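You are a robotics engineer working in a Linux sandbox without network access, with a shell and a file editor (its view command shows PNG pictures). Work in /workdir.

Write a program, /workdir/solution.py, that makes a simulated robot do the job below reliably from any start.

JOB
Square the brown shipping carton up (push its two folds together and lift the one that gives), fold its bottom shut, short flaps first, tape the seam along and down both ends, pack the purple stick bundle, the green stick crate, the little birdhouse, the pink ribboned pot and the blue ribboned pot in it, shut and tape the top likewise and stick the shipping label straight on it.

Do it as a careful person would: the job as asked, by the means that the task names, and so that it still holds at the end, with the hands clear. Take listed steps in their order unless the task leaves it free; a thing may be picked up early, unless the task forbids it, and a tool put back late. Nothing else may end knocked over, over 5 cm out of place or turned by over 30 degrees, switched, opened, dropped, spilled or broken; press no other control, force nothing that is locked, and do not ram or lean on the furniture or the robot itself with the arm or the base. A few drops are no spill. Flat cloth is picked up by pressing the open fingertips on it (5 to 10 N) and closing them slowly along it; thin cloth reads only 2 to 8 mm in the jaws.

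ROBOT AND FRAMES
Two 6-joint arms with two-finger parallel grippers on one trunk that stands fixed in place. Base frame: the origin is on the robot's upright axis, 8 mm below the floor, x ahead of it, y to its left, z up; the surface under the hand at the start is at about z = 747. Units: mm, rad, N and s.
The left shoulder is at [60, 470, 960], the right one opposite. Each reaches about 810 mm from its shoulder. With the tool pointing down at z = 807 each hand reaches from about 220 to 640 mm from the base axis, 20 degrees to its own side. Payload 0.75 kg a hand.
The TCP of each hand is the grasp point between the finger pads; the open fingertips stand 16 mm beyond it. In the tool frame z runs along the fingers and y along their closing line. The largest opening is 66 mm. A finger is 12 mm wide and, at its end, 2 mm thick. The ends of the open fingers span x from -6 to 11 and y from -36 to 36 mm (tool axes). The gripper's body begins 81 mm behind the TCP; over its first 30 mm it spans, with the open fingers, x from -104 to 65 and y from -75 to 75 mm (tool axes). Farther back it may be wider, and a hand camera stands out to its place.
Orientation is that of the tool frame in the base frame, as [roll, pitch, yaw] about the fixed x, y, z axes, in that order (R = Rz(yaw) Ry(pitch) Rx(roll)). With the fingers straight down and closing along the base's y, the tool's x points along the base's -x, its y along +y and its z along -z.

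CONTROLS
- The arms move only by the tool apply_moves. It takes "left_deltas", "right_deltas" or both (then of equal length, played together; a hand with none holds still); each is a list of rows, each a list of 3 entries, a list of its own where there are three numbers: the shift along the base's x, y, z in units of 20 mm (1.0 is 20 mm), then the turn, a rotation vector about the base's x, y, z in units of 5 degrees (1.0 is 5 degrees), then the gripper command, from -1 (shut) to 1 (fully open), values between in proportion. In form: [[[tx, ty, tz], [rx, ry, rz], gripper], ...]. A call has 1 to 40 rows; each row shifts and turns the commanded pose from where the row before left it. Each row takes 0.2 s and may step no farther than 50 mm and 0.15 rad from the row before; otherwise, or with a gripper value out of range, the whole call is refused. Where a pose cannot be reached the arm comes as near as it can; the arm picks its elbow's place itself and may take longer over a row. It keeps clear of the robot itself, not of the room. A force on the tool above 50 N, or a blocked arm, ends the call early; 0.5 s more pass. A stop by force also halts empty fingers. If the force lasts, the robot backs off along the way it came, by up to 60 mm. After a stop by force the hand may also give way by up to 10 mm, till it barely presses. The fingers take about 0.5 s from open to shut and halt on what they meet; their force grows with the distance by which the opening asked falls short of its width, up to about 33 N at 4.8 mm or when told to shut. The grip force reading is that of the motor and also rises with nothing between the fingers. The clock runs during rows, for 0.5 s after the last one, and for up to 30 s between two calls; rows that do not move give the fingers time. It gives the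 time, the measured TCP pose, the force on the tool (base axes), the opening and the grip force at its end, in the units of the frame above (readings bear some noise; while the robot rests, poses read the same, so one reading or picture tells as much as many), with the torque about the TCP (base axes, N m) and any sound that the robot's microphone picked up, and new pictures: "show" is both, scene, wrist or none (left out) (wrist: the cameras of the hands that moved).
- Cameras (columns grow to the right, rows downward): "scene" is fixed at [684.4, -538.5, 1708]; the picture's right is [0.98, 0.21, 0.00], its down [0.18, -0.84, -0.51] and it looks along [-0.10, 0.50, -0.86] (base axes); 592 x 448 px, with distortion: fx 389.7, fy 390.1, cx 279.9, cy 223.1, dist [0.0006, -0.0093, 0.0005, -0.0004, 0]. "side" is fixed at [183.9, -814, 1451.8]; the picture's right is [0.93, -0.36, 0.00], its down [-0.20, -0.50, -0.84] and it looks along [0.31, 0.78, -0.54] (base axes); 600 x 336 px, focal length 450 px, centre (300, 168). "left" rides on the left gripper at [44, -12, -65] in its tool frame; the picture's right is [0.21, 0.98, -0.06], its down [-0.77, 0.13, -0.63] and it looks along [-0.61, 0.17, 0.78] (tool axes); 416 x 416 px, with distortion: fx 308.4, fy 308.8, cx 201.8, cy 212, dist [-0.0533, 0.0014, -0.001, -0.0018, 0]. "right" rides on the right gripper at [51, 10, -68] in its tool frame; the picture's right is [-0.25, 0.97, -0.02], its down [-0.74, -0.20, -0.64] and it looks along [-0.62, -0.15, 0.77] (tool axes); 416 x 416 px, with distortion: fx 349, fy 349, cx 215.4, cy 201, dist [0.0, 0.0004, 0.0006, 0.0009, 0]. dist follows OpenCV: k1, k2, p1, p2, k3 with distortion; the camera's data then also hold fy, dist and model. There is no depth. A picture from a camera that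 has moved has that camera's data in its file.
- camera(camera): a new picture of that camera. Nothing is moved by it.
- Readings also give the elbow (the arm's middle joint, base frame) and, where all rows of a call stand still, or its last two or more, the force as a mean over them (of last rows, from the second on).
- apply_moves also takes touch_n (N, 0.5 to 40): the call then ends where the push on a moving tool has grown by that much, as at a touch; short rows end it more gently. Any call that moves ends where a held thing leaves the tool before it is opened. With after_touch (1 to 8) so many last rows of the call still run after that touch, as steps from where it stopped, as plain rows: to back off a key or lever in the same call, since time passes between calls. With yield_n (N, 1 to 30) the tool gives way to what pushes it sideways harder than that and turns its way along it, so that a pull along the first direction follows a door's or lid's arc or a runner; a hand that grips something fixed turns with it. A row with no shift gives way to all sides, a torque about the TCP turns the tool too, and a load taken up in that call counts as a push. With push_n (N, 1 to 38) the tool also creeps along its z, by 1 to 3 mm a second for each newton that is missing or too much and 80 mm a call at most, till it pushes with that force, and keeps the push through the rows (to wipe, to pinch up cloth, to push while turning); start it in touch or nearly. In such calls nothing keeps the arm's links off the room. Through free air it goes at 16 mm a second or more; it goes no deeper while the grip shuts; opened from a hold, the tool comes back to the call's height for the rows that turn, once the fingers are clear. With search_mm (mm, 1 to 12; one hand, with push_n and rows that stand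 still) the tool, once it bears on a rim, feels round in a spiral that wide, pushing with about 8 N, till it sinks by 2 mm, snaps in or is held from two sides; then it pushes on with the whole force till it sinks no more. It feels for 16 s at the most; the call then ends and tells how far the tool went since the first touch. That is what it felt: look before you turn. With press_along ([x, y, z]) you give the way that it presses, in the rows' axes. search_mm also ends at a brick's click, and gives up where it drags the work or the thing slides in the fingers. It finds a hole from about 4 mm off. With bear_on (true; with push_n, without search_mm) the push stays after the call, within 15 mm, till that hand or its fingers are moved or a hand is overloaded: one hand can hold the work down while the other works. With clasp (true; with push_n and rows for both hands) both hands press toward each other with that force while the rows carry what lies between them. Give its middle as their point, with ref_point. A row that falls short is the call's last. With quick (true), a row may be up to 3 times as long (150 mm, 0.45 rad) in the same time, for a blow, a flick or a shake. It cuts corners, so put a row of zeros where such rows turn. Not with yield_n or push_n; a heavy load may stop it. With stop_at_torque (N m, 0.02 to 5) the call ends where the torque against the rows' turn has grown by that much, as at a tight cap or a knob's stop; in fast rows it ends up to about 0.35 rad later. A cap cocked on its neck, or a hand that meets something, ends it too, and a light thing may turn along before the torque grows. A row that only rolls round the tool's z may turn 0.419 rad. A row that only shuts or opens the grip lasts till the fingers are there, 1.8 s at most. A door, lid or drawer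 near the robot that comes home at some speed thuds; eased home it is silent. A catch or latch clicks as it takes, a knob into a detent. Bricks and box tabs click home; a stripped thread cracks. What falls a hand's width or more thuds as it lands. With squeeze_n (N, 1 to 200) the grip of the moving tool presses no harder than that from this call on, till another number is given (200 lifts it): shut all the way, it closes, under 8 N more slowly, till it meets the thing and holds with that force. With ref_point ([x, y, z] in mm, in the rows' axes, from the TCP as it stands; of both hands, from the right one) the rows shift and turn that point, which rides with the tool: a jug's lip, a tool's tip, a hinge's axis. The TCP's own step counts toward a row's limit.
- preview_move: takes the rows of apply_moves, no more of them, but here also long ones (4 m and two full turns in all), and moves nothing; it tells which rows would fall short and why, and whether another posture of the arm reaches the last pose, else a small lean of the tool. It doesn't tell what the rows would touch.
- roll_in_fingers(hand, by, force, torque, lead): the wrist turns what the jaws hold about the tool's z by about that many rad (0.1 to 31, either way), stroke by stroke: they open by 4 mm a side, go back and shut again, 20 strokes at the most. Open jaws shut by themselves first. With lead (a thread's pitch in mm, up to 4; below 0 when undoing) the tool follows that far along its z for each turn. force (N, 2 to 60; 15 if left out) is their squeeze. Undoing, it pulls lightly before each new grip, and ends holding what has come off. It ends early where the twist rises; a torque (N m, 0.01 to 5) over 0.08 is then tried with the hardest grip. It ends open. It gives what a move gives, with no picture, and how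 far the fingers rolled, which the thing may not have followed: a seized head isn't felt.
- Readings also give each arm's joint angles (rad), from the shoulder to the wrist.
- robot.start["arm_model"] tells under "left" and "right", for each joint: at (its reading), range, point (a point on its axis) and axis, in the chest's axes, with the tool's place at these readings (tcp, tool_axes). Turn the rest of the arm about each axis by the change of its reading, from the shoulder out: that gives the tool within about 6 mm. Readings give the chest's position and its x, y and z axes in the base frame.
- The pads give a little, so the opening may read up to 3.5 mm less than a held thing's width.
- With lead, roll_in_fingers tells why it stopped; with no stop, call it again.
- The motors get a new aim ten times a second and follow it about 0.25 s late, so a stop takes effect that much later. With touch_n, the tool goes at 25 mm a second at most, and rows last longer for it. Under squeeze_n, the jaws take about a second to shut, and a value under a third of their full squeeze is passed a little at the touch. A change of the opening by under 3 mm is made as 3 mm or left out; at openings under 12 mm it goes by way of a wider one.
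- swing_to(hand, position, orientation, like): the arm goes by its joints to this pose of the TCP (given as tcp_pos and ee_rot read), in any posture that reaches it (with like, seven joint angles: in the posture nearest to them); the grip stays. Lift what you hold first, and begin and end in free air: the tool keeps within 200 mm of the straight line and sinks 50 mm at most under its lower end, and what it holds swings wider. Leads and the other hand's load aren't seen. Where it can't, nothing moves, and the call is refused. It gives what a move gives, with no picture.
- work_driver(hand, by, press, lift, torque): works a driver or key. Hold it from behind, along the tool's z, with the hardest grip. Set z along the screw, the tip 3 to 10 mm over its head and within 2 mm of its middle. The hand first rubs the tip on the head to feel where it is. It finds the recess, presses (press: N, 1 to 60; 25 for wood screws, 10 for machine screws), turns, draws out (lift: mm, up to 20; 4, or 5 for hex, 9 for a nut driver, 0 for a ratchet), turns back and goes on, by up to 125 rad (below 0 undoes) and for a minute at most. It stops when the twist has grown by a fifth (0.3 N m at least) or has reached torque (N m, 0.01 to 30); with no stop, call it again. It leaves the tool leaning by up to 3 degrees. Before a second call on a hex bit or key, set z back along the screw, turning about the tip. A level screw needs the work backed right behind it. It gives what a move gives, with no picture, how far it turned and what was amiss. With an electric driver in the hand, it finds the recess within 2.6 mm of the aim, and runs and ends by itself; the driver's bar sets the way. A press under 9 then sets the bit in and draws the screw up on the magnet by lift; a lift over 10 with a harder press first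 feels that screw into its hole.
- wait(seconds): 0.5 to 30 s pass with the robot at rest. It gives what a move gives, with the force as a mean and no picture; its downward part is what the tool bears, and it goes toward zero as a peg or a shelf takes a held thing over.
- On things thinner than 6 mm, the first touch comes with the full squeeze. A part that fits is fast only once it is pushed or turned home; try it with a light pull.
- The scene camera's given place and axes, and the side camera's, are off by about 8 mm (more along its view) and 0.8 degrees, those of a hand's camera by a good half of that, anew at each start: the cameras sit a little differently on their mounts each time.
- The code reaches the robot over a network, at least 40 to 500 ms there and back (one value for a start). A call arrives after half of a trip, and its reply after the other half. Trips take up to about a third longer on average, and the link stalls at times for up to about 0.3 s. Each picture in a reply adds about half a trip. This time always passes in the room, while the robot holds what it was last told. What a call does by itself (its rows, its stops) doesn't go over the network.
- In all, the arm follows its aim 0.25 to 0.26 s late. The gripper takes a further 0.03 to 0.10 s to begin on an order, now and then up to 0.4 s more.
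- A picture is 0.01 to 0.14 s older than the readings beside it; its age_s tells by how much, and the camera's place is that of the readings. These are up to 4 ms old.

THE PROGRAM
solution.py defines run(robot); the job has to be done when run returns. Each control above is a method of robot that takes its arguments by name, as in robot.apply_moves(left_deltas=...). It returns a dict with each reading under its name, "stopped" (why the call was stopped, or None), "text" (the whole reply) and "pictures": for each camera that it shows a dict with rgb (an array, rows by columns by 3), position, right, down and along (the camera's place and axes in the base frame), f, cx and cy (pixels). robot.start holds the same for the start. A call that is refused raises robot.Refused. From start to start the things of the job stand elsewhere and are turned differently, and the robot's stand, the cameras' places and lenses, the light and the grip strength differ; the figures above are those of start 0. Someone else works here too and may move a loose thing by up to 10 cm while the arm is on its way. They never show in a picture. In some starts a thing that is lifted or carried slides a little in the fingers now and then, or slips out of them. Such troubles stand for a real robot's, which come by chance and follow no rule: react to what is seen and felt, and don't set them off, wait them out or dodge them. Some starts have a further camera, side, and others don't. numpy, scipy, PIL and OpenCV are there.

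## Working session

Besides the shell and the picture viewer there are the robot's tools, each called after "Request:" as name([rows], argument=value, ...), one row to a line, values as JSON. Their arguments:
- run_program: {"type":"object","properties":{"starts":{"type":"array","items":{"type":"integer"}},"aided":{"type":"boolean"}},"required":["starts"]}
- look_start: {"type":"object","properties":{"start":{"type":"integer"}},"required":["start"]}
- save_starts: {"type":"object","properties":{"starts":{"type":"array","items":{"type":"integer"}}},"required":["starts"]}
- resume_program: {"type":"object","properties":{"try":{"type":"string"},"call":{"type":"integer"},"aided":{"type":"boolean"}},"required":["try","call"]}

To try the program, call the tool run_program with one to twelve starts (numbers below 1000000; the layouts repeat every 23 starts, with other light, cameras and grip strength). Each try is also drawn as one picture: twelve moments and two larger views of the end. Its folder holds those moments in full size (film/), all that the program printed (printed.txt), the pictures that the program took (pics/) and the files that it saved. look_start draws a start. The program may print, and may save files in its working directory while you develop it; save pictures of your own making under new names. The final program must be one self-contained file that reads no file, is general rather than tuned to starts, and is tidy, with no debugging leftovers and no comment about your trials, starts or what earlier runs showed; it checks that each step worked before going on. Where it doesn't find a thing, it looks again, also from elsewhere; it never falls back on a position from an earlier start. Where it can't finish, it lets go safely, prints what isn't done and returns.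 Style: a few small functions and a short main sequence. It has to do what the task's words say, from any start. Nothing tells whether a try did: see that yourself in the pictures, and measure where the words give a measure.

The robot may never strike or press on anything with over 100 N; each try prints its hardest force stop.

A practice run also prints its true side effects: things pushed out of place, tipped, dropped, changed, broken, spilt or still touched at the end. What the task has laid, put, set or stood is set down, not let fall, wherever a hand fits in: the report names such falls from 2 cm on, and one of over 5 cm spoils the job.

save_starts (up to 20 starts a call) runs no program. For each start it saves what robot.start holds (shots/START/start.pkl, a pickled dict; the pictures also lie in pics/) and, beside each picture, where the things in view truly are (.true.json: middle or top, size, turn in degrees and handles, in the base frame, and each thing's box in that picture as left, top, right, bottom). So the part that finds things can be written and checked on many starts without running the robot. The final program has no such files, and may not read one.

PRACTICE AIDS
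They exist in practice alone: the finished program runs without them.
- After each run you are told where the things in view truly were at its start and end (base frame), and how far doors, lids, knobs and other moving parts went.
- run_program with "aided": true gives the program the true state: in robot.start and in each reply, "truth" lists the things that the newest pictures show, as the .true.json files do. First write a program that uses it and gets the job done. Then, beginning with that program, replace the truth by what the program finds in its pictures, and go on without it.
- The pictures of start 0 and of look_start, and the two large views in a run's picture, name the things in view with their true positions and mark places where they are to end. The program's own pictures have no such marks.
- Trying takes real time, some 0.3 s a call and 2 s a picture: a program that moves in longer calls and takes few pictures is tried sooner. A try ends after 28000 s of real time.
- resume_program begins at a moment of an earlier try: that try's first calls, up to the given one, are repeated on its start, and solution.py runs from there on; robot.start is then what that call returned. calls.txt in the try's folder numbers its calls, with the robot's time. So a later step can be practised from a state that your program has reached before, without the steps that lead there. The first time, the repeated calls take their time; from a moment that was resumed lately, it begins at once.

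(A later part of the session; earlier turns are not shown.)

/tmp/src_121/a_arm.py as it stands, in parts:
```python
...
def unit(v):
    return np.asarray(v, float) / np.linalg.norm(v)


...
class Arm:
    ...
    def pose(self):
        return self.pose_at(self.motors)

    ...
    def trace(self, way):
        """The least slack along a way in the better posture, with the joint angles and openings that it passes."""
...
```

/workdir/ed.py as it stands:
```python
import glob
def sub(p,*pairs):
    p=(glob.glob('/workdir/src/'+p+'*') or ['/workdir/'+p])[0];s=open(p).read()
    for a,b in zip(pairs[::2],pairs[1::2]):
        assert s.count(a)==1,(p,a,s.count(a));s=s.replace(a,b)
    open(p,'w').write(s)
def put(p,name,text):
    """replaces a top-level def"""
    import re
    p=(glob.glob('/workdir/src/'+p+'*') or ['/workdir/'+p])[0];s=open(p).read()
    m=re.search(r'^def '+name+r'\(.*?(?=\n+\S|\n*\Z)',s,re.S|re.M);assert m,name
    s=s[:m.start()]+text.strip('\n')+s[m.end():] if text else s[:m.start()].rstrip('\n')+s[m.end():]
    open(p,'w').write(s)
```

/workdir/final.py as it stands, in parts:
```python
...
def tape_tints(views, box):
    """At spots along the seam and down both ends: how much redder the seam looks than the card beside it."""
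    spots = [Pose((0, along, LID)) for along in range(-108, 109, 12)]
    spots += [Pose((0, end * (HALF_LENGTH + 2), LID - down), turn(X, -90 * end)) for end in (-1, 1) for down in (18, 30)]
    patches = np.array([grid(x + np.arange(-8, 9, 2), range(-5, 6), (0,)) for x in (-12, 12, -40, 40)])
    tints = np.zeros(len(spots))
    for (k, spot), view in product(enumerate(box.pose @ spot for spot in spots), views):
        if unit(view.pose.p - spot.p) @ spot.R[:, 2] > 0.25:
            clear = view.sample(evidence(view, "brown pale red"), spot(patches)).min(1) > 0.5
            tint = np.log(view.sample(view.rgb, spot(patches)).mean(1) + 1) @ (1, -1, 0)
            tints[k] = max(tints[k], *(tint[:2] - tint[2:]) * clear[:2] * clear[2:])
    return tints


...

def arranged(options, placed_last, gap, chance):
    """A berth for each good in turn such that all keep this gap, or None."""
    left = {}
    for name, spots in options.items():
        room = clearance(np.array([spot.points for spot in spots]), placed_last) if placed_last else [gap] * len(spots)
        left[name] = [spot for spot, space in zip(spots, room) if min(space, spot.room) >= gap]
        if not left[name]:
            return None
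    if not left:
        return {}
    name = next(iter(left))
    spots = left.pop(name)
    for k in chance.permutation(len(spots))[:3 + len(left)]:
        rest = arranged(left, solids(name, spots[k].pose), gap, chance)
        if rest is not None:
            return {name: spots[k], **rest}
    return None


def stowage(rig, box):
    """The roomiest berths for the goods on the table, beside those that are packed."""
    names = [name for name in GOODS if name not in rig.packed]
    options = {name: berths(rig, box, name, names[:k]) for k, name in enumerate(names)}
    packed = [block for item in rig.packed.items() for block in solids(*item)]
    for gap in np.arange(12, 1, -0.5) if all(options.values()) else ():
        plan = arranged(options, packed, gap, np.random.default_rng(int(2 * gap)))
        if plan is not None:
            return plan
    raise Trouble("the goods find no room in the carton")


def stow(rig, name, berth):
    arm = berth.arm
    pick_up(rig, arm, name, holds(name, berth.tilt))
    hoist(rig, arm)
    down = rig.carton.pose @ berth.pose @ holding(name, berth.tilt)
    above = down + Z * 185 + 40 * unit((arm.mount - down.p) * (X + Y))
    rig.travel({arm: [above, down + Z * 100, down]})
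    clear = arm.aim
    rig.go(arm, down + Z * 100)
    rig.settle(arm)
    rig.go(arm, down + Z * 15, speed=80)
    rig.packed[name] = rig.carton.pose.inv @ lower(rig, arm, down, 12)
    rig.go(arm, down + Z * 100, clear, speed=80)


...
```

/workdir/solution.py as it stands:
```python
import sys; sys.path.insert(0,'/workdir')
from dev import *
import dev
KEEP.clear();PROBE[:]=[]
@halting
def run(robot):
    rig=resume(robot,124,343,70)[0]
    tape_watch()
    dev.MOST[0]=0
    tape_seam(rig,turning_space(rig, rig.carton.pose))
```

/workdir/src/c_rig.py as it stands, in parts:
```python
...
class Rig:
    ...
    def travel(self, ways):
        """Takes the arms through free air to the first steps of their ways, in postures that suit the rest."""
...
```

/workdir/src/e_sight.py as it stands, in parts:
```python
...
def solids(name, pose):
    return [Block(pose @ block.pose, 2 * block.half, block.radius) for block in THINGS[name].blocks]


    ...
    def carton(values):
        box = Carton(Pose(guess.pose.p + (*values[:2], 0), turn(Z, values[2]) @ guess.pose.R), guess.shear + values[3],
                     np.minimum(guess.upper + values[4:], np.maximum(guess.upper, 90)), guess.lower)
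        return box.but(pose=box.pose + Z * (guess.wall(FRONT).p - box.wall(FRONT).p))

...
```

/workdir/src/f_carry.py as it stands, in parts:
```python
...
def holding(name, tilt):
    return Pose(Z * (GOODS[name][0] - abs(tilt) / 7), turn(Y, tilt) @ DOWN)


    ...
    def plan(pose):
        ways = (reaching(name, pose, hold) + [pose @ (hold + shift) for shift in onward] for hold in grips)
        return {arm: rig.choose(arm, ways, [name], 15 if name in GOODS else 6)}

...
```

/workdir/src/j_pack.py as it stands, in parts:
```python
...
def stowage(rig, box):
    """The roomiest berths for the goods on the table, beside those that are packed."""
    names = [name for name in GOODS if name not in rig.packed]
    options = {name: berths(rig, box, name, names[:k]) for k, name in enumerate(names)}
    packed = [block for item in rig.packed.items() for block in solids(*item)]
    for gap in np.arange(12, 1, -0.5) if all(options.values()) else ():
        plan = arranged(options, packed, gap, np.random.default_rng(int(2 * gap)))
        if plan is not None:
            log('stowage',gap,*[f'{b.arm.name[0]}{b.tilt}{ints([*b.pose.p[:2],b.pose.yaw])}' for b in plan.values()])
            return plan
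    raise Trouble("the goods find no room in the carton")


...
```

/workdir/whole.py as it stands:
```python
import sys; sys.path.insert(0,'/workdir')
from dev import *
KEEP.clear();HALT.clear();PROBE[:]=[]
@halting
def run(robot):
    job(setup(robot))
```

```bash
cd /workdir && python3 - <<'E'
from ed import *
sub('i_','(18, 30)','(8, 19, 30)')
E
python3 build.py; awk 'length>130{print FILENAME":"FNR": "length}' final.py | wc -l;  awk 'length>120' final.py | wc -l; cat build.py; cat both.sh; (sh both.sh an25.py "0 1 2 3 4 5 6 7 8 9 10 11" "12 13 14 15 16 17 18 19 20 21 22" 2>&1 | tail -40 | cut -c1-200)
```

```text
1967 lines; long: 9 semicolons: []
9
40
"""src/*.py -> final.py without the practice calls"""
import ast,glob,re
DEV={'log','probe','seen_log','carton_log','keep','gun_in_hand','stowed_log','trouble_log','dump','centred_log','settle_log'}
src=''.join(open(f).read().rstrip('\n')+'\n' for f in sorted(glob.glob('/workdir/src/*.py')))
lines=src.split('\n');cuts=[]
for n in ast.walk(ast.parse(src)):
    if isinstance(n,ast.Expr):
        v=n.value.values[-1] if isinstance(n.value,ast.BoolOp) else n.value
        if isinstance(v,ast.Call) and getattr(v.func,'id','') in DEV: assert n.lineno==n.end_lineno;cuts.append((n.lineno-1,n.col_offset,n.end_col_offset))
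for k,a,b in sorted(cuts,reverse=True):
    l=lines[k];head,tail=l[:a],l[b:]
    l=head[:-1]+tail if head.endswith(';') else head+tail.lstrip(';')
    lines[k]=l if l.strip() else None
out='\n'.join(l for l in lines if l is not None);compile(out,'final','exec');open('/workdir/final.py','w').write(out)
assert not DEV&set(re.findall(r'(?<![\w.])(\w+)\(',out)),DEV&set(re.findall(r'(?<![\w.])(\w+)\(',out))
print(out.count('\n'),'lines; long:',sum(len(l)>130 for l in out.split('\n')),'semicolons:',[l for l in out.split('\n') if re.search(r';\S',l)])
export OMP_NUM_THREADS=1; (python3 $1 ${2:-0 1 2 3 4 5} > tmp/o1 2>&1 &  python3 $1 ${3:-6 7 8 9 10 11} > tmp/o2 2>&1; wait); cat tmp/o1 tmp/o2
0 flat to [465 80 753] -12; back [17 -56] -21; stowage 6.0 l-15[-12 24 -120] l-30[24 -48 -60] l42[-36 -72 60] l-15[48 36 -15] l-30[-48 60 165]; <pack 20>; back [0 0] 0
1 flat to [465 40 752] -6; aside tape gun right [402 -386] to [402 -386] -21; back [-17 -36] 10; stowage 5.0 l-30[12 -48 -75] l-15[-24 48 165] l-15[48 48 0] l-42[-36 -84 -120] l-30[-48 -12 -150]; <pac
2 flat to [430 80 735] 0; aside tape gun right [436 -189] to [530 -333] -21; <make_room 9>; back [109 -17] -21; stowage 6.5 l0[0 48 -105] l-30[24 -48 -60] l-15[48 36 -15] l15[-48 48 0] l-42[-36 -72 -1
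3 flat to [430 100 753] 0; aside purple bundle left [474 262] to [474 307] -10; aside little birdhouse left [617 60] to [617 95] -10; back [36 -56] 0; stowage 4.5 l0[0 36 -75] l-42[-36 -72 -135] l-30[
4 flat to [450 20 735] -12; aside tape gun right [426 -380] to [426 -388] -21; aside purple bundle left [441 185] to [373 220] 21; aside little birdhouse left [545 167] to [581 184] 0; back [9 -9] -21
5 flat to [430 100 733] 0; aside purple bundle left [633 139] to [616 148] 21; aside pink pot left [445 263] to [445 331] 0; back [9 -56] 0; stowage 6.5 l-30[24 -12 -60] l-30[-24 -60 -120] l-30[-48 24
6 flat to [430 -40 735] 0; aside tape gun right [389 -519] to [389 -519] -10; aside purple bundle left [379 44] to [406 188] -10; aside green crate left [488 112] to [524 129] 0; aside little birdhous
7 flat to [430 80 731] -6; aside purple bundle left [339 265] to [339 283] 10; back [36 -46] 0; stowage 5.5 l-30[24 -48 -60] l-15[-24 48 165] l-15[48 36 -15] l-42[-24 -84 -105] l-30[-48 -12 -150]; <pa
8 flat to [465 20 744] -12; aside pink pot left [513 183] to [593 250] 0; aside green crate left [577 157] to [670 283] 48; aside blue pot left [291 123] to [264 159] 10; <make_room 8>; back [0 -9] 0;
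9 flat to [430 -40 737] 0; aside purple bundle right [648 -132] to [665 -178] 0; aside green crate left [444 120] to [444 188] 0; aside pink pot left [344 117] to [298 163] 0; back [0 0] 0; stowage 5.
10 flat to [465 40 747] -12; back [0 -36] 0; stowage 4.5 l-30[24 -48 -60] l-15[-24 60 150] l-15[48 36 -15] l-42[-12 -84 -105] l-30[-48 0 -150]; <pack 14>; back [0 0] 0
11 flat to [465 120 740] 0; aside tape gun right [435 -253] to [435 -333] 0; back [109 46] 10; stowage 5.5 l-15[-12 0 -150] l-30[24 -48 -60] l15[0 84 -75] l-15[-48 48 -165] l-42[-24 -84 -105]; <pack 1
12 flat to [430 -20 737] 0; aside purple bundle left [355 141] to [355 197] 0; aside green crate left [484 144] to [530 152] 0; back [0 0] 0; stowage 3.5 l-52[-36 -48 -120] l-15[36 12 -30] l-42[24 -60
13 flat to [430 120 746] -6; back [56 -80] -10; stowage 6.5 l-52[-36 -48 -120] l-15[36 48 15] l-42[-48 48 165] l-42[0 -84 -90] l-30[36 -12 -45]; <pack 18>; back [0 0] 0
14 flat to [430 60 734] -12; aside blue pot left [608 144] to [634 144] 0; back [0 -46] -21; stowage 6.5 l-30[24 -48 -60] l-15[-12 60 135] l-42[-36 -72 -135] l-30[48 12 -30] l-30[-48 12 -150]; <pack 1
15 flat to [430 120 746] 0; aside tape gun right [454 -237] to [489 -272] -10; back [94 26] 65; stowage 5.5 l0[-12 36 -15] l-42[36 -48 -45] l-15[12 84 90] l-42[-24 -84 -105] l-30[-36 -12 -150]; <pack 
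16 flat to [430 40 743] -12; aside tape gun right [424 -357] to [424 -357] -21; aside blue pot left [603 120] to [630 103] 0; back [26 -26] -21; stowage 6.5 l-15[-12 0 -150] l-30[24 -48 -60] l15[12 84
17 flat to [450 80 736] -12; aside tape gun right [422 -336] to [422 -336] -10; aside pink pot left [733 268] to [724 285] 0; back [26 -46] -21; stowage 4.5 l-15[12 12 -30] l-42[0 -72 -90] l-15[0 84 7
18 flat to [430 80 739] 0; back [9 -46] 0; stowage 6.0 l-15[-12 24 -120] l-30[24 -48 -60] l-42[-36 -72 -135] l-15[48 36 -15] l-30[-48 60 165]; <pack 16>; back [0 0] 0
19 flat to [430 60 740] -12; aside little birdhouse right [619 -38] to [628 -147] 10; back [26 -36] -10; stowage 6.0 l0[0 36 -90] l-30[-24 -60 -120] r-42[48 -36 0] l-30[-48 48 165] l-15[48 48 0]; <pac
20 flat to [450 120 750] 0; aside tape gun right [426 -252] to [426 -308] -34; back [126 26] 21; stowage 6.0 l-15[-12 12 -150] l-30[24 -48 -60] l-15[12 84 90] l15[-48 48 0] l-42[-36 -72 -135]; <pack 1
21 flat to [450 20 744] -6; aside purple bundle left [361 181] to [361 227] 10; aside green crate left [459 140] to [433 266] -10; back [0 -17] 0; stowage 6.5 l-15[-12 0 -150] l-30[24 -48 -60] l-15[12
22 flat to [430 60 745] -12; aside tape gun right [421 -336] to [421 -336] -21; aside pink pot left [437 222] to [437 302] 0; back [36 -46] -21; stowage 6.5 l-15[-12 0 -150] l-30[24 -48 -60] l15[12 84
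```

```bash
cd /workdir; cat tmp/o1 tmp/o2 | grep -ciE 'trouble|error|halt|traceback'; cat tmp/o1 tmp/o2 | wc -l; cp whole.py solution.py; rm -rf /tmp/src_131; cp -r src /tmp/src_131; df -h . | tail -1
```

```text
1
23
/dev/vda        252G   16G   66G  19% /
```

```bash
cd /workdir && cat tmp/o1 tmp/o2 | grep -iE 'trouble|error|halt|traceback'
```

```text
17 flat to [450 80 736] -12; aside tape gun right [422 -336] to [422 -336] -10; aside pink pot left [733 268] to [724 285] 0; back [26 -46] -21; stowage 4.5 l-15[12 12 -30] l-42[0 -72 -90] l-15[0 84 75] l-42[-48 -12 -165] l15[48 48 165]; TROUBLE the left arm cannot reach [320.  12. 882.] ['pack89', 'stow68', 'go69', 'move55', 'leg270']
```

```bash
cd /workdir && cat src/a_arm.py; cat an25.py
```

```text
import re
from collections import deque, namedtuple
from contextlib import suppress
from functools import lru_cache, partial
from itertools import combinations, product

import cv2
import numpy as np
from scipy import ndimage
from scipy.optimize import least_squares, minimize
from scipy.spatial import cKDTree
from scipy.spatial.transform import Rotation

X, Y, Z = np.eye(3)


class Trouble(Exception):
    """A step could not be done."""


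def expect(condition, complaint):
    if not condition:
        raise Trouble(complaint)


# ---------------------------------------------------------------- geometry

def vec(*values):
    return np.array(values, float)


def unit(v):
    return np.asarray(v, float) / np.linalg.norm(v)


def spin(rotvec):
    return cv2.Rodrigues(np.asarray(rotvec, float))[0]


def turn(axis, degrees):
    return spin(unit(axis) * np.radians(degrees))


def rotvec(matrix):
    return cv2.Rodrigues(matrix)[0][:, 0]


def axes(z, x=None, y=None):
    """The rotation with this z axis whose x (or y) axis is nearest to the given one."""
    z = unit(z)
    x = unit(np.cross(y, z) if x is None else x - z * (x @ z))
    return np.stack([x, np.cross(z, x), z], 1)


class Pose:
    """A rigid frame; `pose @ other` chains frames and `pose(points)` maps points."""

    def __init__(self, p=(0, 0, 0), R=np.eye(3)):
        self.p, self.R = np.array(p, float), np.array(R, float)

    def __matmul__(self, other):
        return Pose(self(other.p), self.R @ other.R)

    def __call__(self, points):
        return np.asarray(points, float) @ self.R.T + self.p

    def __add__(self, shift):
        return Pose(self.p + shift, self.R)

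    @property
    def inv(self):
        return Pose(-self.p @ self.R, self.R.T)

    @property
    def yaw(self):
        return np.degrees(np.arctan2(self.R[1, 0], self.R[0, 0]))

    def toward(self, other, part):
        return Pose(self.p + (other.p - self.p) * part, spin(rotvec(other.R @ self.R.T) * part) @ self.R)


def placed(point, at, R):
    """The frame with rotation R whose own `point` lies `at` the given place."""
    return Pose(at - R @ point, R)


def apart(a, b):
    """How far two poses differ, in mm at a hand's width from their origins."""
    return np.linalg.norm(a.p - b.p) + 50 * np.linalg.norm(a.R - b.R)


# ---------------------------------------------------------------- arms

UPPER_ARM, FOREARM, HAND, ELBOW_CRANK, REACH = 305.9, 300.0, 199.7, 0.1974, 598
JOINT_MIN = vec(-3.054, -1.815, 0.21, -3.054, -1.832, -3.054)
JOINT_MAX = vec(3.054, 1.221, 3.106, 3.054, 2.199, 3.054)
JOINT_FRICTION = np.radians([0.24, 0.7, 0.55, 0.28, 0.33, 0.3])
JOINT_SAG = np.radians([0, 0.22, 0.1, 0.9, 0.4, 0])
JOINT_STIFFNESS = vec(150, 270, 270, 95, 95, 20)
OPEN, ROW_SECONDS = 66.0, 0.2
TIP, NO_LOAD = vec(0, 0, 16), (0.0, (0, 0, 0))


def forward(q):
    """The tool's pose and the elbow's place, from the shoulder."""
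    waist = spin(Z * q[0])
    elbow = waist @ spin(Y * (q[1] + ELBOW_CRANK))[:, 2] * UPPER_ARM
    forearm = waist @ spin(Y * (q[1] + q[2]))
    R = forearm @ spin(Z * q[3]) @ spin(Y * q[4]) @ spin(Z * q[5])
    return Pose(elbow + forearm[:, 2] * FOREARM + R[:, 2] * HAND, R), elbow


def inverse(pose):
    """The joint angles for a tool pose from the shoulder, with the wrist bent either way."""
    wrist = pose.p - pose.R[:, 2] * HAND
    bend = np.arccos(np.clip((wrist @ wrist - UPPER_ARM ** 2 - FOREARM ** 2) / (2 * UPPER_ARM * FOREARM), -1, 1))
    lift = np.arctan2(np.hypot(*wrist[:2]), wrist[2])
    lift -= np.arctan2(FOREARM * np.sin(bend), UPPER_ARM + FOREARM * np.cos(bend))
    waist = np.arctan2(wrist[1], wrist[0])
    M = (spin(Z * waist) @ spin(Y * (lift + bend))).T @ pose.R
    return [vec(waist, lift - ELBOW_CRANK, bend + ELBOW_CRANK, np.arctan2(s * M[1, 2], s * M[0, 2]),
                s * np.arccos(np.clip(M[2, 2], -1, 1)), np.arctan2(s * M[2, 1], -s * M[2, 0])) for s in (1, -1)]


def joint_margin(q):
    return min((q - JOINT_MIN).min(), (JOINT_MAX - q).min())


def slack(q):
    """How far the joints are from their limits, the arm from being stretched out and the hand from the forearm."""
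    bracket = np.arccos(-0.88 * np.sin(q[4]) * np.cos(q[5]) - 0.46 * np.cos(q[4]))
    return min(joint_margin(q) - 0.04, q[2] - 0.52, bracket - 0.5)


def stride(a, b):
    """The step between two postures, in rows."""
    p, q = forward(a)[0], forward(b)[0]
    return max(np.abs(b - a).max() / 0.22, np.linalg.norm(q.p - p.p) / 44, np.linalg.norm(q.R - p.R) / 0.186)


def joint_torque(q, load, force, at):
    """N m on each joint from the arm's weight with a load (kg, place), and from a force at a point of the tool."""
    tool, elbow = forward(q)
    wrist = tool.p - tool.R[:, 2] * HAND
    across, along = spin(Z * q[0])[:, 1], unit(wrist - elbow)
    points = np.array([Z * 0, Z * 0, elbow, wrist, wrist, wrist])
    hinges = np.array([Z, across, across, along, spin(along * q[3]) @ across, tool.R[:, 2]])
    masses = [(0.8, elbow * 0.7, 2), (0.74, elbow + (wrist - elbow) * 0.63, 3), (0.67, tool((-10, 0, -110)), 6),
              (load[0], tool(load[1]), 6)]
    levers = sum(kg * (place - points) * (np.arange(6) < carriers)[:, None] for kg, place, carriers in masses)
    weight = 9.81e-3 * (levers[:, 0] * hinges[:, 1] - levers[:, 1] * hinges[:, 0])
    return weight, 1e-3 * (np.cross(hinges, tool(at) - points) @ force)


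class Step:
    """A goal for a hand: a pose or joint angles, an opening, and the force it is to press with there."""

    def __init__(self, to=None, grip=None, force=(0, 0, 0)):
        self.to, self.grip, self.force = to, grip, np.array(force, float)

    @classmethod
    def of(cls, goal):
        return goal if isinstance(goal, cls) else cls(grip=goal) if goal is None or np.isscalar(goal) else cls(goal)


def steps_of(way):
    """A way is a list of steps, poses, openings and pauses, or a list of legs that are such lists."""
    return [step for leg in way for step in steps_of(leg)] if isinstance(way, (list, tuple)) else [Step.of(way)]


class Arm:
    """One arm: its calibration, its aim, and the lead that its soft joints need."""

    def __init__(self, name, reply):
        self.name, self.side = name, 1 if name == "left" else -1
        self.signs = vec(-self.side, 1, 1, -self.side, 1, -self.side)
        self.mount = vec(60, 470 * self.side, 960)
        self.base, self.offsets = Pose(self.mount), np.zeros(6)
        self.unload()
        self.read(reply)
        self.grip, self.camera = self.width, Camera(self, reply["pictures"][name])
        self.restart()

    def unload(self):
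        self.held, self.hold, self.load, self.contact, self.cargo = None, None, NO_LOAD, TIP, TIP

    def read(self, reply):
        self.motors = np.array(reply[self.name + "_joint angles"])[[0, 1, 3, 4, 5, 6]] * self.signs
        self.told = Pose(reply[self.name + "_tcp_pos"],
                         Rotation.from_euler("xyz", reply[self.name + "_ee_rot"]).as_matrix())
        self.width = reply[self.name + "_grip_width"]

    def restart(self):
        """Takes the measured pose as the aim, as the robot does after a stop."""
        self.aim, self.sure = self.motors.copy(), False
        sag = 0.85 * JOINT_SAG * joint_torque(self.motors, NO_LOAD, Z * 0, TIP)[0]
        self.command = forward(self.motors - sag)[0] + self.mount
        self.drag, self.trim, self.force = np.zeros(6), np.zeros(6), np.zeros(3)

    @property
    def row(self):
        return self.aim, self.grip, self.force

    @property
    def idle_grip(self):
        return 0 if self.held else OPEN

    def pose_at(self, motors):
        return self.base @ forward(motors + self.offsets)[0]

    @property
    def pose(self):
        return self.pose_at(self.motors)

    @property
    def goal(self):
        return self.pose_at(self.aim)

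    def postures(self, pose):
        return [q - self.offsets for q in inverse(self.base.inv @ pose)]

    def solve(self, pose, near):
        q = self.postures(pose)[int(near[4] + self.offsets[4] < 0)]
        return q + 2 * np.pi * np.round((near - q) / (2 * np.pi))

    def trace(self, way):
        """The least slack along a way in the better posture, with the joint angles and openings that it passes."""
        steps, opening = [], self.grip
        for step in steps_of(way):
            opening = opening if step.grip is None else step.grip
            steps.append((steps[-1][0] if step.to is None else step.to, opening))
        options = []
        for first in self.postures(steps[0][0]):
            rows, least = [(first, steps[0][1])], min(slack(first), 2.5 * abs(first[4]) - 0.1)
            for (a, _), (b, opening) in zip(steps, steps[1:]):
                count = int(np.linalg.norm(a.R - b.R) / 0.3 + np.linalg.norm(a.p - b.p) / 25) + 1
                for part in np.arange(1, count + 1) / count if least > -0.5 else ():
                    q = self.solve(a.toward(b, part), rows[-1][0])
                    least = min(least, slack(q), 2.5 * q[4] * np.sign(first[4]) - 0.1, 0.5 - abs(q[3] - rows[-1][0][3]) / 4)
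                    rows.append((q, opening))
            options.append((min(least, 0.3) - 0.01 * abs(first[3]), rows))
        return max(options, key=lambda option: option[0])

    def body(self, q, opening):
        """Points on the forearm, the hand and what it holds."""
        tool, elbow = forward(q + self.offsets)
        forearm = Pose(elbow, spin(Z * q[0]) @ spin(Y * (q[1] + q[2])))
        held = self.width if opening == 0 == self.grip else 0
        points = [forearm(FOREARM_POINTS), tool(hand_points(round(max(opening, held)))), tool(self.cargo)]
        return self.base(np.vstack(points))

    def seconds(self, row, step, speed, rate):
        q, grip, force = row
        if step.to is None:
            return 0
        a, b = self.pose_at(q), step.to if isinstance(step.to, Pose) else self.pose_at(step.to)
        angle = np.linalg.norm(rotvec(b.R @ a.R.T) if isinstance(step.to, Pose) else step.to - q)
        return max(np.linalg.norm(b.p - a.p) / speed, np.degrees(angle) / rate, np.linalg.norm(step.force - force) / 20)

    def leg(self, row, step, count):
        """So many rows of (joint angles, opening, force) from this row to the step; poses in a straight line."""
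        q, grip, force = row
        if step.to is None:
            return [(q, grip if step.grip is None else step.grip, force)] * count
        start, rows = self.pose_at(q), []
        for part in np.arange(1, count + 1) / count:
            if isinstance(step.to, Pose):
                q = self.solve(start.toward(step.to, part), q)
                if joint_margin(q) < -0.03 or q[2] < JOINT_MIN[2] + 0.02:
                    raise Trouble(f"the {self.name} arm cannot reach {np.round(step.to.p)}")
            else:
                q = row[0] + (step.to - row[0]) * part
            opening = grip if step.grip is None else grip + (step.grip - grip) * part
            rows.append((q, opening, force + (step.force - force) * part))
        return rows

    def correct(self):
        """A joint that fell short gets more lead; one that went too far is led the other way."""
        miss = self.aim - self.motors
        way = np.sign(miss) * (np.abs(miss) > 0.0015)
        self.trim = np.clip(self.trim + miss * (way * self.drag > 0.7), -0.03, 0.03)
        self.drag = np.where(way, way, self.drag)

    def rows_to(self, q, grip, force):
        """The shift and turn of the command that bring the motors to q, against friction and gravity."""
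        step = q - self.aim
        self.drag += (np.sign(step) - self.drag) * (1 - np.exp(-np.abs(step) / 0.005))
        self.trim *= np.exp(-np.abs(step).max() / 0.5)
        torque, push = joint_torque(q, self.load, force, self.contact)
        friction = JOINT_FRICTION + np.radians(0.08) * abs(torque[1]) * vec(0, 1, 0, 0, 0, 0)
        lead = self.drag * friction - JOINT_SAG * torque + push / JOINT_STIFFNESS + self.trim
        command = forward(np.clip(q + lead, JOINT_MIN + 0.02, JOINT_MAX - 0.02))[0] + self.mount
        shift, twist = command.p - self.command.p, rotvec(command.R @ self.command.R.T)
        part = 1 / max(1, np.linalg.norm(shift) / 49, np.linalg.norm(twist) / 0.148)
        self.aim, self.command, self.grip, self.force = q, self.command.toward(command, part), grip, force
        return [(shift * part / 20).tolist(), (np.degrees(twist) * part / 5).tolist(),
                float(np.clip(2 * grip / OPEN - 1, -1, 1))]
from an21 import *
blind()
for s in sys.argv[1:]:
    rig=stocked(s);rig.heard=[];rig.sags=deque(SAGS);rig.bound_for=None;height=rig.table.pose.p[2];exec(re.search(r'rig.places = .*\n.*',open('/workdir/src/e_sight.py').read())[0]);rig.gun_home=rig.things['tape gun']
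    o=[];dev.log=lambda *a:o.append(' '.join(map(str,a))) if not {'grip','flap','topple','   roller','   pinch','   end','tints','   miss','   closer 1.00','   peeled','   on lid'}&set(map(str,a[:2])) else 0
    dev.break_open=lambda rig,flat,h:rig.both(squeezing(flat,BREAKING)) or True
    LL=iter([None,dev.Pose(R=turn(Z,134))]);dev.label_on_lid=lambda rig:next(LL)
    def prep(rig):
        g=make_room(rig);sv=dev.overlook;dev.overlook=lambda *a:(remember(rig,'flat carton',g),sv(*a))[1];slide_flat(rig,g);dev.overlook=sv
    for what,step in JOB[1:int(os.environ.get('N',99))]:
        t=time.time()
        try: step(rig);time.time()-t>8 and o.append('<%s %.0f>'%(step.__name__,time.time()-t))
        except Trouble as e: o.append('TROUBLE %s %s'%(e,[l.name+str(l.lineno) for l in traceback.extract_tb(e.__traceback__)][1:]));break
    print(s,'; '.join(o).replace('   views ','v').replace(' ribboned','').replace(' stick',''),flush=True)
```

```bash
cd /workdir && python3 - <<'E'
from ed import *
sub('j_','''def arranged(options, placed_last, gap, chance):''','''def lowering(box, name, berth):
    """The way of a hand down into the carton with a good."""
    down = box.pose @ berth.pose @ holding(name, berth.tilt)
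    return [down + Z * 185 + 40 * unit((berth.arm.mount - down.p) * (X + Y)), down + Z * 100, down]


def arranged(box, options, placed_last, gap, chance):''',
'''arranged(left, solids(name, spots[k].pose), gap, chance)
        if rest is not None:''','''arranged(box, left, solids(name, spots[k].pose), gap, chance)
        if rest is not None and spots[k].arm.trace(lowering(box, name, spots[k]))[0] > -0.04:''',
'plan = arranged(options,','plan = arranged(box, options,',
'''    down = rig.carton.pose @ berth.pose @ holding(name, berth.tilt)
    above = down + Z * 185 + 40 * unit((arm.mount - down.p) * (X + Y))
    rig.travel({arm: [above, down + Z * 100, down]})
    clear = arm.aim
    rig.go(arm, down + Z * 100)
''','''    above, mouth, down = lowering(rig.carton, name, berth)
    rig.travel({arm: [above, mouth, down]})
    clear = arm.aim
    rig.go(arm, mouth)
''','rig.go(arm, down + Z * 100, clear,','rig.go(arm, mouth, clear,',
"b.pose.yaw])}'","b.pose.yaw])}{b.arm.trace(lowering(box,n,b))[0]:.2f}'","for b in plan.values()","for n,b in plan.items()")
E
(N=7 sh both.sh an25.py "0 1 2 3 4 5 6 7 8 9 10 11" "12 13 14 15 16 17 18 19 20 21 22" 2>&1 | sed -E 's/ flat to.*stowage//; s/\[[^]]*\]/:/g' | cut -c1-200)
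```

```text
0 6.0 l-15:0.30 l-30:0.11 l42:0.17 l-15:0.26 l-30:0.19; <pack 21>
1 5.0 l-30:0.16 l-15:0.18 l-15:0.23 l-42:0.12 l-30:0.20; <pack 19>
2 6.5 l0:0.21 l-30:0.07 l-15:0.22 l15:0.23 l-42:0.07; <pack 18>
3 4.5 l0:0.19 l-42:0.07 l-30:0.21 l15:0.30 l42:0.18; <pack 16>
4 6.0 l0:0.19 l-30:0.06 l15:0.21 l-52:0.16 l15:0.15; <pack 16>
5 6.5 l-30:0.21 l-30:0.07 l-30:0.21 l15:0.15 l15:0.27; <pack 17>
6 5.0 l-30:0.12 l-15:0.09 l-30:0.16 l-42:0.01 r-30:0.30; <pack 14>
7 5.5 l-30:0.06 l-15:0.15 l-15:0.22 l-42:0.13 l-30:0.17; <pack 18>
8 6.5 l-15:0.13 l-30:0.09 l15:0.17 l15:0.24 l-52:0.18; <pack 18>
9 5.5 r-30:0.30 l-30:0.04 l-42:0.11 l-30:0.21 l-30:0.17; <pack 14>
10 4.5 l-30:0.09 l-15:0.17 l-15:0.24 l-42:0.17 l-30:0.25; <pack 15>
11 5.5 l-15:0.12 l-30:0.08 l15:0.17 l-15:0.28 l-42:0.14; <pack 17>
12 3.5 l-52:0.19 l-15:0.13 l-42:0.19 l-42:0.14 l15:0.16; <pack 18>
13 6.5 l-52:0.22 l-15:0.14 l-42:0.05 l-42:0.18 l-30:0.22; <pack 18>
14 6.5 l-30:0.06 l-15:0.09 l-42:0.05 l-30:0.19 l-30:0.26; <pack 17>
15 5.0 l-30:0.18 l-42:0.13 l15:0.17 l15:0.17 l-15:0.18; <pack 19>
16 6.5 l-15:0.12 l-30:0.08 l15:0.16 l15:0.29 l-42:0.08; <pack 16>
17 4.5 l-15:0.10 l-42:0.02 l15:0.12 l-42:0.13 l-15:0.28; <pack 17>
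18 6.0 l-15:0.28 l-30:0.08 l-42:0.06 l-15:0.23 l-30:0.17; <pack 19>
19 6.0 l0:0.14 l-30:0.07 r-42:0.03 l-30:0.10 l-15:0.22; <pack 18>
20 6.0 l-15:0.19 l-30:0.09 l-42:0.16 l15:0.19 l15:0.24; <pack 18>
21 6.0 l-15:0.18 l-30:0.14 l15:0.17 l15:0.24 l-42:0.08; <pack 16>
22 6.5 l-15:0.12 l-30:0.08 l15:0.16 l-15:0.23 l-52:0.18; <pack 14>
```

```bash
cd /workdir && python3 - <<'E'
from ed import *
sub('j_','[0] > -0.04:','[0] > 0:')
E
cp whole.py solution.py; rm -rf /tmp/src_131; cp -r src /tmp/src_131
```

```text
(no output)
```

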